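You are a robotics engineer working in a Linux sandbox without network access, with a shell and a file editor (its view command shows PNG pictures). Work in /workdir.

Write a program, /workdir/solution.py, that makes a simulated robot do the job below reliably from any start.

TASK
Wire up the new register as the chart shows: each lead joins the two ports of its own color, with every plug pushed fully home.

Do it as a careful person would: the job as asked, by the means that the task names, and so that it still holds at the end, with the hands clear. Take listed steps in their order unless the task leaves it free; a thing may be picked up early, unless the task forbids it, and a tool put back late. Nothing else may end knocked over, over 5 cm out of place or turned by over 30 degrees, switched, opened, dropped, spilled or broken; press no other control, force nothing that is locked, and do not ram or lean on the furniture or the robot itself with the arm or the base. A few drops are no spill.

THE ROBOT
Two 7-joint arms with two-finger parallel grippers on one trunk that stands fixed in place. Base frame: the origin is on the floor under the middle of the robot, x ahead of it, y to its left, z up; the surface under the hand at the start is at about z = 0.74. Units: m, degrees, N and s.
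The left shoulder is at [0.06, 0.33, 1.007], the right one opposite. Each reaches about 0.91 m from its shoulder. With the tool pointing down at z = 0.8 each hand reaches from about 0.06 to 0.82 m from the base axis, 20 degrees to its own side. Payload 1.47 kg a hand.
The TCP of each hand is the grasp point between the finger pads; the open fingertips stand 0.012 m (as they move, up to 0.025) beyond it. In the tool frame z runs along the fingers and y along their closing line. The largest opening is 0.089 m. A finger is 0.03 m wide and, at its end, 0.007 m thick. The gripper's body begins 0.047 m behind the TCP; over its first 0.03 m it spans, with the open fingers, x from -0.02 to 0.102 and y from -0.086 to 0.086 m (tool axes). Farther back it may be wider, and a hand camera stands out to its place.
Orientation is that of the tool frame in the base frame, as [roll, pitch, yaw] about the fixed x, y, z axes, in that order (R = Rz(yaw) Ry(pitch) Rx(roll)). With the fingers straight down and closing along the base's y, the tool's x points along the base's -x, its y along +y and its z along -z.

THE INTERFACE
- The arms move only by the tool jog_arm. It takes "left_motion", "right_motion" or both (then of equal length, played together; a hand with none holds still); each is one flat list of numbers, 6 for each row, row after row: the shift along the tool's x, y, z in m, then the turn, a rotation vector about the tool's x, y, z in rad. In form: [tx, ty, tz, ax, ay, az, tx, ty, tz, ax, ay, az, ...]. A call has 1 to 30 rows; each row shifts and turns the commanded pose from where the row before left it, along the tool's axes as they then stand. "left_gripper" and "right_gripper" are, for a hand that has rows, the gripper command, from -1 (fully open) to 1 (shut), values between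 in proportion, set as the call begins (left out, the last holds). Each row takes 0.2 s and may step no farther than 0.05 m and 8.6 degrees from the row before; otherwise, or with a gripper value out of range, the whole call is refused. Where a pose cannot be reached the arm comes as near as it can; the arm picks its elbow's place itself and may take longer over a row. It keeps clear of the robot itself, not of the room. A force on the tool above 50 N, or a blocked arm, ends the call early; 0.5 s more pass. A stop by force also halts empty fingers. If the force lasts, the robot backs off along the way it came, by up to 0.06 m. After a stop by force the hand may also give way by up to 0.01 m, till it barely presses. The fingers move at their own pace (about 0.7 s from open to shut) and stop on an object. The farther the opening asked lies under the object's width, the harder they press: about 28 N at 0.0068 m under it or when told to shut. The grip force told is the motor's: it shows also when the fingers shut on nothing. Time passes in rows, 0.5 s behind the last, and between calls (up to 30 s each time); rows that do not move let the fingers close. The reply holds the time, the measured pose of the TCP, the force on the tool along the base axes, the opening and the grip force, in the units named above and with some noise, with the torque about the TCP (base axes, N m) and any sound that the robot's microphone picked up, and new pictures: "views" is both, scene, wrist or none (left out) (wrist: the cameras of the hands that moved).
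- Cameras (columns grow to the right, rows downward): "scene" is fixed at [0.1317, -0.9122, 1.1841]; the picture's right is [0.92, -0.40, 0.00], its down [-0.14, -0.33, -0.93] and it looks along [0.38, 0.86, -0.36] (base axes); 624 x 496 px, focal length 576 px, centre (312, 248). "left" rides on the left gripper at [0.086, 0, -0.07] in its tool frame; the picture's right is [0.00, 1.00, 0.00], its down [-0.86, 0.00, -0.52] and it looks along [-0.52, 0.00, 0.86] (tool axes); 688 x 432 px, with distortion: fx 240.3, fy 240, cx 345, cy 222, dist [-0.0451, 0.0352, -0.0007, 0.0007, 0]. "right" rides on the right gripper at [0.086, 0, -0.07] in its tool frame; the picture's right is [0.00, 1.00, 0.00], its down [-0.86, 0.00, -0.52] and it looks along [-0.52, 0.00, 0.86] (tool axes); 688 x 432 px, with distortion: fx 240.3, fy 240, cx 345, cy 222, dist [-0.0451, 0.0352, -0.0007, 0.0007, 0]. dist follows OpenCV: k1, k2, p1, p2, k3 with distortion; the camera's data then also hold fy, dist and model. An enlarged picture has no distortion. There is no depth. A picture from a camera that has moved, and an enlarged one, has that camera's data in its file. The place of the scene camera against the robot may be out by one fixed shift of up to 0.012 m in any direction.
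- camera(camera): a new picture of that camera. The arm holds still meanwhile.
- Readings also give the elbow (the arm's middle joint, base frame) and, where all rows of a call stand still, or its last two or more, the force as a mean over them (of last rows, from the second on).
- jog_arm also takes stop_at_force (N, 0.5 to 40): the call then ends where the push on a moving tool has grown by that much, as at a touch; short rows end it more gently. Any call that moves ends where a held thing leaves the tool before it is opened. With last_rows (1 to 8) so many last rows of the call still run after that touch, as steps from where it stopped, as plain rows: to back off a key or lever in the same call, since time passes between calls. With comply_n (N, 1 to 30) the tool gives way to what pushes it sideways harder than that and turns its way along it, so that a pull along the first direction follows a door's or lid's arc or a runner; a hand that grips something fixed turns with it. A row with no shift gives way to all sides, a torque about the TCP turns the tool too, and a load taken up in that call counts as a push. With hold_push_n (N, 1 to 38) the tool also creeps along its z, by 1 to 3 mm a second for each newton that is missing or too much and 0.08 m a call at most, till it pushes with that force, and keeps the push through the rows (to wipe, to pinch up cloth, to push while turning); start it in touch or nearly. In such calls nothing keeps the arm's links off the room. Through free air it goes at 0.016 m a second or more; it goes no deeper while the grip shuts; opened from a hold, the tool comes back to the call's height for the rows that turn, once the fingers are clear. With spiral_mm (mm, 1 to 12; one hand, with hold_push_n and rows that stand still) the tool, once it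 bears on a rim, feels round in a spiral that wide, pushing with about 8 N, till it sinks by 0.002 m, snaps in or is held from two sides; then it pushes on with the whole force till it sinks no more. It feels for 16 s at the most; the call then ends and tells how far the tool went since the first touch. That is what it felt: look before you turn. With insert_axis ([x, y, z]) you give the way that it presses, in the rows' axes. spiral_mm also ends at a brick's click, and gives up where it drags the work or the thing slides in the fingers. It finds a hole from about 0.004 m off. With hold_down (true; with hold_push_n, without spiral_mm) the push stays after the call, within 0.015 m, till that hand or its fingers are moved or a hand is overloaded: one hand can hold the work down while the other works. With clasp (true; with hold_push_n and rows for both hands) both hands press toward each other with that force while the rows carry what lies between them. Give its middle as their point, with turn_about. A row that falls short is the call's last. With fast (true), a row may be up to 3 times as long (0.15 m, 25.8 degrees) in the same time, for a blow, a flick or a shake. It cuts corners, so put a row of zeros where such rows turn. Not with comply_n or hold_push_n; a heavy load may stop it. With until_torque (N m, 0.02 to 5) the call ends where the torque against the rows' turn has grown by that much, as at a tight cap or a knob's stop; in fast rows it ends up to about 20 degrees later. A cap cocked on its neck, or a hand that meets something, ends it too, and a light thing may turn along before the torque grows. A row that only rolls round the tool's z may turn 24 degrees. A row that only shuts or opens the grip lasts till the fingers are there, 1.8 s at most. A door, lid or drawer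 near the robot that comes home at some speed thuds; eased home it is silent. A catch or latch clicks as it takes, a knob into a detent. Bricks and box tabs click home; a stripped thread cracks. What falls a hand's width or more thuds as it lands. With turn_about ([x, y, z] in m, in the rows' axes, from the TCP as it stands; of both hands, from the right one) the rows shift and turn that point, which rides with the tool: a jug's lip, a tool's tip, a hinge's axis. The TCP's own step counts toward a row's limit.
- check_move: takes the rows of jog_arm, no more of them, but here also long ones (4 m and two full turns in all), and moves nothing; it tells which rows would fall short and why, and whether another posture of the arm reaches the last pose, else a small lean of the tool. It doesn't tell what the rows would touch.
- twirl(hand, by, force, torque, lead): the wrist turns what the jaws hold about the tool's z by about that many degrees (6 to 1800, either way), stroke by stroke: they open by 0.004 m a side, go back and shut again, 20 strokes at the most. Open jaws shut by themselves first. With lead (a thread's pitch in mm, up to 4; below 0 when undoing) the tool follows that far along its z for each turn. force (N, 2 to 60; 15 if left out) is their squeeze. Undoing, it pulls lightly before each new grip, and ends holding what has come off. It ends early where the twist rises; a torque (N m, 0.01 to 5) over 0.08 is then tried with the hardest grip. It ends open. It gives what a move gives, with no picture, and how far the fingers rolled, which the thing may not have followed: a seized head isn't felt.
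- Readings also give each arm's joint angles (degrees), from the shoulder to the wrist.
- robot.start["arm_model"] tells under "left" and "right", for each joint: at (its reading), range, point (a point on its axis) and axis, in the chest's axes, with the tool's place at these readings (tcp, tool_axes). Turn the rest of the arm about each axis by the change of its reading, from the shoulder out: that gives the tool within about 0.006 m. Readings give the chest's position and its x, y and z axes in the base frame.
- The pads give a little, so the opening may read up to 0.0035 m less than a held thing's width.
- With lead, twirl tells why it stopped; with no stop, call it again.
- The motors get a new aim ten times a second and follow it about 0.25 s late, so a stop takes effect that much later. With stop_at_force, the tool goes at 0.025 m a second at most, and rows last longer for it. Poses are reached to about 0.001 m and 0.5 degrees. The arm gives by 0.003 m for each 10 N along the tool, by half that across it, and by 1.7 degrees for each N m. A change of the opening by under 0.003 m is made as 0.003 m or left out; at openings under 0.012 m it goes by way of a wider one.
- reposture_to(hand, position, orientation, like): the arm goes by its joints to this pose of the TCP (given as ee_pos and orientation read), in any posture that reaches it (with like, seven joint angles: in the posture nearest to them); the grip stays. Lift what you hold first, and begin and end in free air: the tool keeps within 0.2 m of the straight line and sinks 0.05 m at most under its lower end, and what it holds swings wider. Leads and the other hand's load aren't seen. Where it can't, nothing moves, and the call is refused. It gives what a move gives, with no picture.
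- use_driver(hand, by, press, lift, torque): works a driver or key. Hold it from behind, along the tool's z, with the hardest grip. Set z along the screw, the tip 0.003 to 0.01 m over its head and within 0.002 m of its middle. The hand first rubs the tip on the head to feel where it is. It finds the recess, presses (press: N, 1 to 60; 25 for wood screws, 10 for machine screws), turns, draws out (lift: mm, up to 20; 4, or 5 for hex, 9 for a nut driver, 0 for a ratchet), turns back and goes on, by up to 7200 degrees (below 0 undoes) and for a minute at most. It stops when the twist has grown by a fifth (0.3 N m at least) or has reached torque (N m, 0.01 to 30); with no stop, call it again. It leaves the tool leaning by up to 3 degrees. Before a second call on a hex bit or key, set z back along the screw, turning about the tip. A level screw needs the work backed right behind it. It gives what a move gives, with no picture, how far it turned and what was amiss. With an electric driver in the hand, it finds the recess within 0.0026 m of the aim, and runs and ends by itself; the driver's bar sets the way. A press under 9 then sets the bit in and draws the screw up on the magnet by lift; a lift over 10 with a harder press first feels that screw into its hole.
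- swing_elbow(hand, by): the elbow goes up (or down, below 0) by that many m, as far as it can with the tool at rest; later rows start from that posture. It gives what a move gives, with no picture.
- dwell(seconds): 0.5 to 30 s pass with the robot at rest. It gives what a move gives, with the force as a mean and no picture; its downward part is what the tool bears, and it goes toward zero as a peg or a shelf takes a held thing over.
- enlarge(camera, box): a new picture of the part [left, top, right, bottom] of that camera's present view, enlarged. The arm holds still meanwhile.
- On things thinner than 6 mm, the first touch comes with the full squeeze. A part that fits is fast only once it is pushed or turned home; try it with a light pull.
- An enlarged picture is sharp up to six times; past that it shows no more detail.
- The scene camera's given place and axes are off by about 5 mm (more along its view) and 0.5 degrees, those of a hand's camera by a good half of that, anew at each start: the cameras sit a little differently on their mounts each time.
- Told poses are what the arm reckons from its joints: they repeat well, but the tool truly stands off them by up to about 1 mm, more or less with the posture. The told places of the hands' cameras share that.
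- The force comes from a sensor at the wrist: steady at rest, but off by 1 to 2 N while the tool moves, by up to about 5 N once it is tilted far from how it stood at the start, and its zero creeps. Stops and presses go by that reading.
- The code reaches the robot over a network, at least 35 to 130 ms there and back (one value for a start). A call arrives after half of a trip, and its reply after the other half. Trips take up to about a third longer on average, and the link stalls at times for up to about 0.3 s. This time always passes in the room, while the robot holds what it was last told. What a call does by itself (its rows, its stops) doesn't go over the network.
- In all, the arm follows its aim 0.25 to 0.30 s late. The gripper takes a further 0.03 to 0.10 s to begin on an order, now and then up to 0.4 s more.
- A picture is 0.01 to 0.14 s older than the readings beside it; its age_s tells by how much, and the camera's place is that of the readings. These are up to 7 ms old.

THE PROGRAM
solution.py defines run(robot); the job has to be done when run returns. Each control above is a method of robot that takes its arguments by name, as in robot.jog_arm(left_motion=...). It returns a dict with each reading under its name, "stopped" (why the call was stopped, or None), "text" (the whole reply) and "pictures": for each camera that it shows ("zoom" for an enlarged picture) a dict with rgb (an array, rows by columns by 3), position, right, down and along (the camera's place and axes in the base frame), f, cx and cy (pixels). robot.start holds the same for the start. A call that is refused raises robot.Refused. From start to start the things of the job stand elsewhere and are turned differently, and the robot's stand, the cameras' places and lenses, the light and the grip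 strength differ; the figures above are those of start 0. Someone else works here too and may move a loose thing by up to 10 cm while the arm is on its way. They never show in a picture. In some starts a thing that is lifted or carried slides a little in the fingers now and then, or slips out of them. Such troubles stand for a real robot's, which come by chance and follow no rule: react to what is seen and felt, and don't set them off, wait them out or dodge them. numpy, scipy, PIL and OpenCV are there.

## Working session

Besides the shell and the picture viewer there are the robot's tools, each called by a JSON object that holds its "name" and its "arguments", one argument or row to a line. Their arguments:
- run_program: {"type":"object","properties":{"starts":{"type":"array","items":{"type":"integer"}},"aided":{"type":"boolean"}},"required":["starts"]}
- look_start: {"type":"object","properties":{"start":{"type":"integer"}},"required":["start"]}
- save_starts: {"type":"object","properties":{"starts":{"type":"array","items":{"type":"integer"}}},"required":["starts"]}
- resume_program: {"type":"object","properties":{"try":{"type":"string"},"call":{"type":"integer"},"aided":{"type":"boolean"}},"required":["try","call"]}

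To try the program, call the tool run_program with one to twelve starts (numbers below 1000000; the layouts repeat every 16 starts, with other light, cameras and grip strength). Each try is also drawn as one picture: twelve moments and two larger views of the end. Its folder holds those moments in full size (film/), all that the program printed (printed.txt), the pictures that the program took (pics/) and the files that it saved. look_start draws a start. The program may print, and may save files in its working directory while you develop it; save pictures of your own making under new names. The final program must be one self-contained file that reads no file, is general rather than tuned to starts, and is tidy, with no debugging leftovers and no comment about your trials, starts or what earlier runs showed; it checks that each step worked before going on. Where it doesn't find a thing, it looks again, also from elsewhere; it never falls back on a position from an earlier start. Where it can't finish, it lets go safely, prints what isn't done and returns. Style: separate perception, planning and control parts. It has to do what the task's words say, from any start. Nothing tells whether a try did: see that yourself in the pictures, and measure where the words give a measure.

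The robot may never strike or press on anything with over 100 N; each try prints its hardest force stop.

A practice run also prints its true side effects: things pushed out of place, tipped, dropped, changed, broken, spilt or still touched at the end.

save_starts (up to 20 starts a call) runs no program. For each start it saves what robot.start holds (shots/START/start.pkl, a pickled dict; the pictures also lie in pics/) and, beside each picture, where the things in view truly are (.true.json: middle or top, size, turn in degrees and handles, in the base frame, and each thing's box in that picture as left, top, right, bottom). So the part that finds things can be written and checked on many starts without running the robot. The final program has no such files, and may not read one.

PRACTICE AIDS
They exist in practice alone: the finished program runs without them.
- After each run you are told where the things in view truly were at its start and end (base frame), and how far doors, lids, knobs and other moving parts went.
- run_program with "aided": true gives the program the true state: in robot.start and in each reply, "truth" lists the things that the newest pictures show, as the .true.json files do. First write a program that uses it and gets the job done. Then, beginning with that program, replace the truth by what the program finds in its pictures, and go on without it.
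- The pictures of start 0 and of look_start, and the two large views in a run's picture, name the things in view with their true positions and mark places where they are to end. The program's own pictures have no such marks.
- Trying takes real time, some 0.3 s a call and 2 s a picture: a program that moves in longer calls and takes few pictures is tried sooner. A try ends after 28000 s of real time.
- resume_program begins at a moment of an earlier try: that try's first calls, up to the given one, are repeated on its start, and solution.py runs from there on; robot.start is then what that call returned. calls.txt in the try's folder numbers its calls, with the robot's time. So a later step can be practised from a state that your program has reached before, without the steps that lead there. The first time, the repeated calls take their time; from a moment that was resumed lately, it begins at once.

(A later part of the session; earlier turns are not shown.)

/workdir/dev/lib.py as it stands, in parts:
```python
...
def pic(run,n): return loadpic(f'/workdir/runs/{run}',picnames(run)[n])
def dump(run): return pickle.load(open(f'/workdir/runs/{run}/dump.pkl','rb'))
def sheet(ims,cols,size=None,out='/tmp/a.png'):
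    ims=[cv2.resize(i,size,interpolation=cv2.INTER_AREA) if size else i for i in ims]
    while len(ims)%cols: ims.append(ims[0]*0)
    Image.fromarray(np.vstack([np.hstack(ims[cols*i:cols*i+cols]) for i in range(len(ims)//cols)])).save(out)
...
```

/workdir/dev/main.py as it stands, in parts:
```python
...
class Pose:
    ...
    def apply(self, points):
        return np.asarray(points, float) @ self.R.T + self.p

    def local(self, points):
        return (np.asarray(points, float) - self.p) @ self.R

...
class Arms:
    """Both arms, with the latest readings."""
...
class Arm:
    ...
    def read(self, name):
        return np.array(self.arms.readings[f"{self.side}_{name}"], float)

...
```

```bash
cd /workdir; grep -vE "check_move|fall short" runs/015_start7/log.txt | cut -c1-230 | sed -n 30,110p
```

```text
   #22 camera {'camera': 'left'} [(432, 688, 3)]
   #23 camera {'camera': 'right'} [(432, 688, 3)]
loose_plugs: red[352.0, 24.0]h-63 red[336.0, -40.0]h-68 green[447.0, -272.0]h112 green[390.0, -237.0]h113 blue[465.0, -125.0]h124 blue[529.0, -146.0]h124 orange[513.0, -65.0]h-93 orange[556.0, -14.0]h-93 yellow[418.0, -546.0]h77 y
   #24 check every row is in reach 6.9s
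choose_job: right green[447.0, -272.0]h112 CABLE[525.0, -468.0] t0 c0.00 -> LeadLift [485.0, -768.0]h90 turns -86 -18 cost 0.09 (1.1s)
   #25 t63.7 jog17 L [320.0, 500.5, 1007.9] [-179.8, 0.0, 0.0] F[-0.2, 0.3, -0.2] w88.8 q[-6.0, -36.0, -21.0, 140.0, -13.0, 74.0, -20.0] R [524.1, -468.9, 827.8] [179.7, 0.2, -86.1] F[0.1, -0.2, 0.3] w19.7 q[2.0, 15.0, -19.0, 124.
   #26 enlarge {'camera': 'right', 'box': [263, 135, 423, 268]} [(433, 688, 3)]
look_at_grip: green[447.0, -272.0]h112 obs 0.00 moved [-1.1, -0.9, 0.0] [0.0, 0.0, 0.0] (0.3s)
   #27 t64.8 jog1 R [526.3, -469.5, 798.6] [-179.8, -0.1, -86.1] F[0.2, -0.2, 0.4] w19.7   
   #28 t67.0 jog1 R [524.5, -468.1, 765.1] [-179.9, -0.1, -86.0] F[0.1, -0.4, 1.2] w19.7 {'stop_at_force': 4.0}  stopped in row 1 (right hand): the force on the tool changed by as much as was asked; the commanded pose now lies on 
   #29 t68.5 jog2 R [525.4, -468.4, 765.2] [-179.9, -0.1, -86.1] F[0.2, 0.1, 0.5] w3.5 q[0.0, 23.0, -16.0, 125.0, 12.0, 33.0, 61.0] {'right_gripper': 1.0}  
take_hold: w 0.0035 z 0.7652 [18.6, -4.7, 21.5] [180.0, 0.0, 165.7] (0.0s)
   #30 t86.0 jog11 R [430.7, -269.9, 1106.6] [-179.8, -0.1, -86.0] F[-0.1, -0.2, 0.1] w3.2 q[14.0, -20.0, -4.0, 114.0, -2.0, 86.0, 97.0] {'stop_at_force': 6.0}  
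   #31 t92.6 jog30 R [481.8, -729.3, 785.5] [179.9, -0.1, -104.6] F[-0.1, -0.2, 0.6] w3.2 q[-21.0, 37.0, -26.0, 100.0, 21.0, 47.0, 48.0]   
   #32 t94.3 jog1 R [485.3, -749.6, 767.1] [179.9, -0.2, -104.6] F[-0.3, -0.1, 0.9] w3.2 {'stop_at_force': 6.0}  
   #33 t95.7 jog2 R [485.2, -749.4, 766.9] [179.9, -0.2, -104.6] F[0.0, 0.0, 0.5] w28.1 q[-24.0, 42.0, -25.0, 96.0, 22.0, 47.0, 46.0] {'right_gripper': 0.371}  
   #34 t97.7 jog1 R [484.7, -749.5, 802.4] [179.9, -0.2, -104.6] F[-0.3, -0.3, 0.3] w28.1 {'stop_at_force': 12.0}  
do_job: OK (0.4s)
   #35 t101.9 jog18 L [403.7, 122.2, 1009.1] [180.0, -15.9, -0.3] F[-0.8, -0.3, -0.1] w88.8 q[7.0, -28.0, 25.0, 138.0, 4.0, 53.0, 28.0] R [401.6, -418.3, 1010.0] [-179.9, -15.8, 0.1] F[-0.1, -0.3, 0.5] w88.8 q[14.0, -41.0, -26.0, 
   #36 camera {'camera': 'left'} [(432, 688, 3)]
   #37 camera {'camera': 'right'} [(432, 688, 3)]
loose_plugs: red[352.0, 24.0]h-63 red[336.0, -40.0]h-67 green[413.0, -500.0]h90 green[514.0, -544.0]h75 blue[465.0, -125.0]h123 blue[529.0, -146.0]h124 orange[513.0, -65.0]h-93 orange[556.0, -14.0]h-93 yellow[428.0, -555.0]h83 yel
   #38 check every row is in reach 7.2s
choose_job: left red[352.0, 24.0]h-63 CABLE[283.0, 184.0] t0 rev c0.15 -> LeadLift [488.0, 472.0]h-90 turns -75 -21 cost 0.08 (0.9s)
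   #39 t108.9 jog12 L [283.3, 183.5, 828.1] [-179.9, 0.1, -74.9] F[-0.1, 0.1, -0.1] w16.7 q[25.0, -27.0, 10.0, 168.0, 7.0, 39.0, -46.0] R [319.8, -499.8, 1006.7] [179.9, -0.3, 0.0] F[-0.2, -0.3, 0.5] w88.8 q[8.0, -40.0, -32.0, 140
   #40 enlarge {'camera': 'left', 'box': [266, 134, 426, 268]} [(433, 688, 3)]
look_at_grip: red[352.0, 24.0]h-63 obs 0.00 moved [13.3, -0.4, 0.0] [0.0, 0.0, 0.0] (0.2s)
   #41 t110.0 jog1 L [286.4, 171.1, 798.3] [179.8, -0.3, -75.4] F[-0.2, 0.1, 0.0] w16.7   
   #42 t112.3 jog1 L [286.7, 172.0, 765.3] [-179.8, 0.0, -75.4] F[-0.5, 0.2, 1.2] w16.5 {'stop_at_force': 4.0}  stopped in row 1 (left hand): the force on the tool changed by as much as was asked; the commanded pose now lies on th
   #43 t113.5 jog2 L [286.6, 172.0, 765.3] [-179.8, 0.0, -75.4] F[-0.2, 0.3, -0.2] w3.2 q[24.0, -9.0, 12.0, 168.0, 5.0, 21.0, -44.0] {'left_gripper': 1.0}  
take_hold: w 0.0032 z 0.7653 [-28.6, 3.2, 21.5] [180.0, 0.0, -6.4] (0.0s)
   #44 t130.1 jog10 L [345.6, -3.1, 1105.1] [-179.8, 0.0, -75.4] F[-0.4, 0.2, -0.6] w3.2 q[28.0, -8.0, 19.0, 102.0, 2.0, 85.0, -28.0] {'stop_at_force': 6.0}  
   #45 t136.8 jog30 L [484.1, 423.9, 787.8] [179.9, 0.2, -96.1] F[-0.4, -0.1, -0.3] w3.2 q[-0.0, 12.0, -12.0, 136.0, 4.0, 32.0, -112.0]   
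   #46 t138.5 jog1 L [489.2, 442.5, 768.3] [179.9, 0.0, -96.6] F[-1.0, -1.3, 4.6] w3.2 {'stop_at_force': 6.0}  
   #47 t140.1 jog2 L [489.5, 442.6, 768.6] [179.8, 0.1, -96.6] F[-0.4, 0.0, 1.6] w28.1 q[-2.0, 16.0, -12.0, 134.0, 6.0, 30.0, -116.0] {'left_gripper': 0.371}  
   #48 t142.1 jog1 L [488.3, 442.5, 802.0] [179.8, 0.1, -96.6] F[-0.3, 0.1, -0.4] w28.1 {'stop_at_force': 12.0}  
do_job: OK (0.4s)
   #49 t146.3 jog18 L [402.3, 122.8, 1009.7] [179.9, -16.1, 0.0] F[-0.5, 0.0, -0.1] w88.8 q[-8.0, -32.0, 37.0, 138.0, 14.0, 55.0, 21.0] R [403.2, -418.3, 1009.1] [179.8, -16.0, 0.0] F[-0.5, 0.0, 0.3] w88.8 q[12.0, -41.0, -24.0, 14
   #50 camera {'camera': 'left'} [(432, 688, 3)]
   #51 camera {'camera': 'right'} [(432, 688, 3)]
loose_plugs: red[502.0, 270.0]h-86 red[388.0, 128.0]h-134 green[514.0, -544.0]h75 green[413.0, -500.0]h90 blue[464.0, -125.0]h123 blue[529.0, -147.0]h124 orange[556.0, -14.0]h-93 orange[513.0, -65.0]h-93 yellow[429.0, -556.0]h83 y
   #52 check every row is in reach 5.2s
choose_job: right orange[513.0, -65.0]h-93 CABLE[535.0, 203.0] t0 rev c0.05 -> LeadLift [386.0, -188.0]h-90 turns -129 7 cost 0.89 (0.7s)
   #53 t155.4 jog22 L [322.5, 500.5, 1005.9] [179.9, 0.0, -0.1] F[-0.5, 0.0, -0.2] w88.8 q[-22.0, -33.0, -9.0, 140.0, -5.0, 73.0, -28.0] R [536.9, 203.2, 832.8] [179.9, 0.1, -129.5] F[-0.2, -0.1, 0.7] w21.9 q[54.0, 66.0, -17.0, 38
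   #54 enlarge {'camera': 'right', 'box': [268, 130, 424, 263]} [(433, 688, 3)]
look_at_grip: orange[513.0, -65.0]h-93 obs 0.00 moved [0.8, 0.6, 0.0] [0.0, 0.0, 0.0] (0.3s)
   #55 t156.7 jog1 R [534.5, 202.0, 798.5] [179.9, 0.0, -129.4] F[-0.1, -0.2, 0.7] w21.9   
   #56 t158.6 jog1 R [535.9, 202.6, 765.3] [179.9, 0.1, -129.4] F[-0.8, -1.0, 3.3] w21.9 {'stop_at_force': 4.0}  
   #57 t160.0 jog2 R [535.7, 202.7, 764.8] [-180.0, 0.0, -129.7] F[0.1, -0.4, 3.4] w3.5 q[55.0, 69.0, -16.0, 43.0, 16.0, 69.0, 172.0] {'right_gripper': 1.0}  
take_hold: w 0.0035 z 0.7648 [-20.3, 12.8, 21.5] [180.0, 0.0, -32.2] (0.0s)
   #58 t178.6 jog11 R [531.9, -24.0, 1102.0] [-180.0, 0.0, -129.7] F[-0.1, -0.3, 0.4] w3.2 q[51.0, 20.0, -25.0, 70.0, 8.0, 91.0, 158.0] {'stop_at_force': 6.0}  
   #59 t185.2 jog30 R [385.1, -469.6, 1015.8] [-179.8, -0.1, -122.5] F[-0.1, -0.5, 1.0] w3.2 q[38.0, -39.0, -47.0, 131.0, -28.0, 80.0, 126.0]   
   #60 t188.7 jog15 R [386.2, -231.7, 787.1] [-179.9, 0.0, -122.6] F[0.2, -0.2, 1.2] w3.2 q[63.0, -4.0, -47.0, 155.0, -6.0, 28.0, 144.0]   
   #61 t190.5 jog1 R [386.4, -212.4, 766.5] [-179.9, 0.1, -122.5] F[-0.2, -0.7, 1.2] w2.7 {'stop_at_force': 6.0}  
   #62 t191.9 jog2 R [386.3, -212.4, 766.5] [-179.9, 0.1, -122.3] F[-0.2, -0.5, 0.6] w28.1 q[65.0, 3.0, -44.0, 154.0, 6.0, 23.0, 138.0] {'right_gripper': 0.371}  
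   #63 t193.9 jog1 R [386.2, -212.1, 801.9] [-179.9, 0.1, -122.2] F[-0.2, -0.2, 0.5] w28.1 {'stop_at_force': 12.0}  
do_job: OK (0.5s)
   #64 t198.1 jog18 L [403.3, 121.7, 1009.6] [179.8, -16.2, -0.2] F[-0.9, -0.4, 0.0] w88.8 q[-10.0, -33.0, 39.0, 138.0, 16.0, 55.0, 19.0] R [403.0, -419.0, 1008.5] [-179.8, -15.9, 0.1] F[0.1, -0.4, 0.4] w88.3 q[59.0, -71.0, -50.0,
   #65 camera {'camera': 'left'} [(432, 688, 3)]
   #66 camera {'camera': 'right'} [(432, 688, 3)]
loose_plugs: red[502.0, 270.0]h-86 red[388.0, 128.0]h-133 green[515.0, -544.0]h75 green[413.0, -500.0]h90 blue[465.0, -125.0]h123 blue[529.0, -146.0]h124 yellow[429.0, -556.0]h83 yellow[383.0, -501.0]h74 white[402.0, -93.0]h-82 wh
   #67 check every row is in reach 4.5s
choose_job: right blue[465.0, -125.0]h123 CABLE[532.0, -277.0] t0 c0.60 -> LeadMove [457.0, -276.0]h75 turns -75 -30 cost 0.07 (0.4s)
   #68 t204.3 jog13 L [319.7, 500.3, 1008.2] [-179.7, 0.2, -0.1] F[-0.3, 0.0, -0.1] w88.8 q[-24.0, -33.0, -7.0, 140.0, -5.0, 73.0, -29.0] R [533.7, -277.6, 828.4] [179.8, 0.0, -75.1] F[-0.2, -0.4, 0.8] w17.3 q[123.0, -31.0, -113.0
   #69 enlarge {'camera': 'right', 'box': [266, 135, 425, 268]} [(433, 688, 3)]
look_at_grip: blue[465.0, -125.0]h123 obs 0.00 moved [0.0, 0.0, 0.0] [0.0, 0.0, 0.0] (0.3s)
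   #70 t205.6 jog1 R [532.1, -277.1, 798.0] [-179.9, -0.2, -75.0] F[-0.2, -0.4, 0.3] w17.3   
   #71 t207.8 jog1 R [532.3, -277.2, 765.1] [-179.9, -0.3, -74.6] F[-0.3, -0.3, 0.8] w17.3 {'stop_at_force': 4.0}  stopped in row 1 (right hand): the force on the tool changed by as much as was asked; the commanded pose now lies o
   #72 t209.0 jog2 R [532.3, -277.2, 765.2] [-179.9, -0.3, -74.6] F[-0.1, -0.1, 0.7] w3.5 q[130.0, -37.0, -123.0, 124.0, -48.0, 44.0, 114.0] {'right_gripper': 1.0}  
take_hold: w 0.0035 z 0.7652 [0.0, 0.0, 21.5] [180.0, 0.0, 180.0] (0.0s)
   #73 t210.6 jog2 R [532.6, -277.7, 789.8] [179.9, 0.1, -74.6] F[-0.2, -0.9, 0.5] w3.5 q[127.0, -35.0, -119.0, 124.0, -44.0, 46.0, 111.0] {'stop_at_force': 6.0}  
   #74 t212.8 jog8 R [456.6, -275.8, 789.7] [-179.7, 0.2, -104.9] F[-0.2, -0.5, 0.6] w3.5 q[116.0, -19.0, -111.0, 142.0, -32.0, 35.0, 136.0]   
   #75 t214.3 jog1 R [457.3, -275.9, 766.7] [-179.9, -0.3, -105.0] F[-0.1, -0.2, 0.4] w3.5 {'stop_at_force': 6.0}  
   #76 t215.5 jog2 R [457.4, -275.9, 766.9] [-179.9, -0.3, -105.0] F[-0.2, -0.6, 0.5] w27.5 q[123.0, -23.0, -119.0, 141.0, -39.0, 33.0, 141.0] {'right_gripper': 0.371}  
   #77 t217.5 jog1 R [457.0, -275.9, 801.9] [-179.9, -0.3, -105.0] F[0.0, -0.6, 0.4] w27.5 {'stop_at_force': 12.0}  
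do_job: OK (0.3s)
   #78 t221.7 jog18 L [403.4, 122.0, 1008.2] [-179.9, -16.0, 0.0] F[-0.6, -0.2, 0.0] w88.8 q[-11.0, -33.0, 40.0, 138.0, 16.0, 55.0, 19.0] R [403.7, -419.4, 1009.7] [-179.5, -15.8, 0.1] F[-0.5, -1.2, 0.5] w88.8 q[60.0, -72.0, -50.0
   #79 camera {'camera': 'left'} [(432, 688, 3)]
   #80 camera {'camera': 'right'} [(432, 688, 3)]
loose_plugs: red[388.0, 128.0]h-134 red[501.0, 270.0]h-86 green[514.0, -544.0]h75 green[413.0, -500.0]h90 blue[454.0, -112.0]h108 blue[526.0, -147.0]h103 yellow[428.0, -556.0]h83 yellow[383.0, -501.0]h74 white[375.0, -149.0]h-79 w
   #81 check every row is in reach 6.4s
```

```bash
cd /workdir; ls runs/015_start7 runs/015_start7/film; cat runs/015_start7/printed.txt | head; python - <<'E'
import sys; sys.path.insert(0,'dev')
from lib import *
r='015_start7'
ims=[pic(r,n)['rgb'][:432,:688] for n in (51,54,65,66)]
sheet(ims,2)
E
```

```text
runs/015_start7:
calls.txt
dump.pkl
film
film.png
log.txt
pics
printed.txt
solution.py

runs/015_start7/film:
00_0s.png
01_40s.png
02_64s.png
03_98s.png
04_130s.png
05_155s.png
06_213s.png
07_263s.png
08_325s.png
09_406s.png
10_487s.png
11_572s.png
blue lead: it was held back on the way; looking again.
Not done: the red, green, orange, yellow, white lead(s).
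clock 571.7 calls 234
```

View /tmp/a.png

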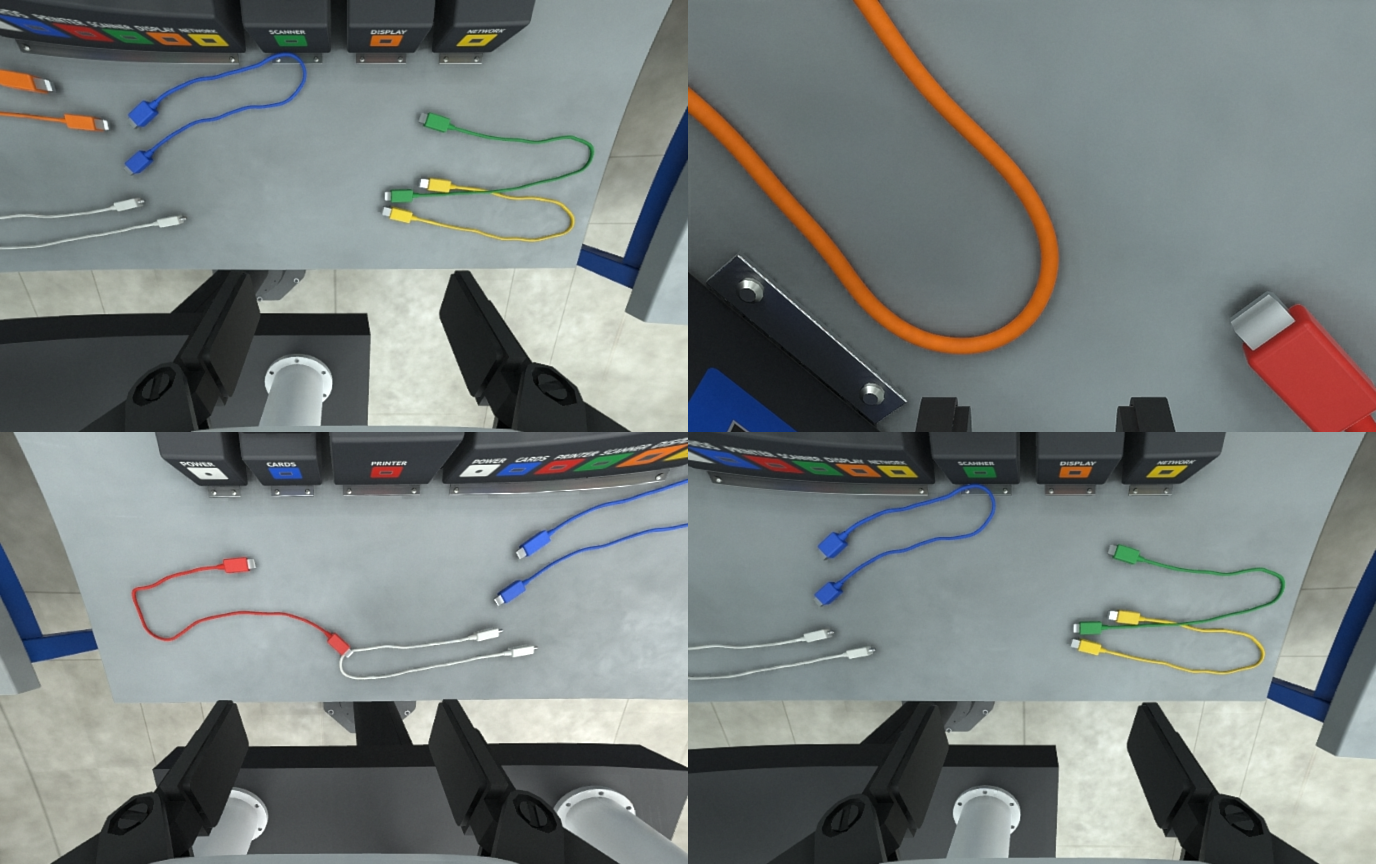

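```bash
cd /workdir; cat /tmp/f.py; cat /tmp/firsts.txt; cat > /tmp/e3.py <<'E'

def run(robot):
    arms = Arms(robot); arm = arms.arm['right'] if False else None
E
cat > solution.py <<'E'
import numpy as np
from scipy.spatial.transform import Rotation
def run(robot):
    st = robot.start
    def go(p, n, **k):
        nonlocal st
        R = Rotation.from_euler('xyz', st['right_orientation'], degrees=True).as_matrix()
        d = (np.array(p) - st['right_ee_pos']) @ R / n
        st = robot.jog_arm(right_motion=list(np.r_[d, 0, 0, 0]) * n, **k)
        print(st['right_ee_pos'], st['right_gripper_width'], st.get('heard'))
    robot.camera(camera='scene')
    a, b = np.array(st['right_ee_pos']), np.array([0.3864, -0.2124, 0.7665])
    for s in (0.25, 0.5, 0.75, 1):
        go(a + s * (b - a), 4, views='scene')
    st = robot.jog_arm(right_motion=[0] * 12, right_gripper=0.371, views='scene')
    go(b + (0, 0, 0.035), 3, views='scene')
    print(robot.dwell(seconds=3).get('heard'))
    robot.camera(camera='scene')
E
```

```text
import sys; sys.path.insert(0,'/workdir/dev')
from lib import *
ims=[]
for run in open('/tmp/firsts.txt').read().split():
    row,ports,T=scene(run,rounds(run)[0])
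    pl_=loose_plugs(T,ports)
    im=np.ascontiguousarray(drawplugs(mapimage(T),T[0],pl_)[::-1,::-1])[:,170:-170]
    ims.append(label(cv2.resize(im,None,fx=0.66,fy=0.66,interpolation=cv2.INTER_AREA),f'{run} {row.p[:2].round(2)}'))
sheet(ims,3)
012_start0 012_start1 013_start2 012_start3 014_start4 013_start5 014_start6 014_start7 014_start8 014_start9 014_start10 014_start11 014_start12 012_start13 014_start14 014_start15
```

{"name": "resume_program", "arguments": {
  "try": "015_start7",
  "call": 59,
  "aided": true
}}

```text
start 7: the program ran to its end; ended at 197 s after 9 calls; force stops 0; side effects: orange till lead a on the floor; orange till lead b on the floor; picture: runs/016_start7/film.png
truly, at the start (base frame, m): white lead middle [0.355, 0.015, 0.743]; white plug middle [0.375, -0.151, 0.746], turned -170.0 degrees; white plug middle [0.401, -0.094, 0.746], turned -166.0 degrees; blue lead middle [0.549, -0.261, 0.743]; blue plug middle [0.463, -0.123, 0.745], turned 36.0 degrees; blue plug middle [0.527, -0.144, 0.745], turned 36.0 degrees; red lead middle [0.285, 0.119, 0.736]; red plug middle [0.336, -0.04, 0.745], turned -158.0 degrees; red plug middle [0.352, 0.024, 0.746], turned -155.0 degrees; green lead middle [0.47, -0.387, 0.743]; green plug middle [0.39, -0.239, 0.745], turned 23.0 degrees; green plug middle [0.447, -0.274, 0.745], turned 23.0 degrees; orange lead middle [0.542, 0.1, 0.743]; orange plug middle [0.513, -0.068, 0.747], turned 176.0 degrees; orange plug middle [0.556, -0.017, 0.747], turned 176.0 degrees; yellow lead middle [0.365, -0.457, 0.743]
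truly, at the end (base frame, m): white lead middle [0.363, 0.016, 0.743]; white plug middle [0.375, -0.151, 0.746], turned -170.0 degrees; white plug middle [0.402, -0.093, 0.746], turned -167.0 degrees; blue lead middle [0.549, -0.261, 0.743]; blue plug middle [0.463, -0.123, 0.745], turned 36.0 degrees; blue plug middle [0.527, -0.143, 0.745], turned 36.0 degrees; red lead middle [0.444, 0.318, 0.744]; red plug middle [0.389, 0.128, 0.746], turned 136.0 degrees; red plug middle [0.502, 0.267, 0.747], turned -175.0 degrees; green lead middle [0.457, -0.663, 0.744]; green plug middle [0.413, -0.501, 0.745], turned 1.0 degrees; green plug middle [0.515, -0.545, 0.745], turned -16.0 degrees; orange lead middle [0.287, -0.168, 0.004]; orange plug middle [0.219, -0.361, 0.007], turned -26.0 degrees; orange plug middle [0.17, -0.165, 0.007], turned -38.0 degrees; yellow lead middle [0.379, -0.665, 0.743]
[0.3861, -0.4059, 0.9541] 0.0032 None
[0.3858, -0.3406, 0.8912] 0.0032 None
[0.3853, -0.2771, 0.8286] 0.0032 None
[0.387, -0.2118, 0.7669] 0.0032 None
[0.3863, -0.2117, 0.8019] 0.0281 None
thud, thud
```

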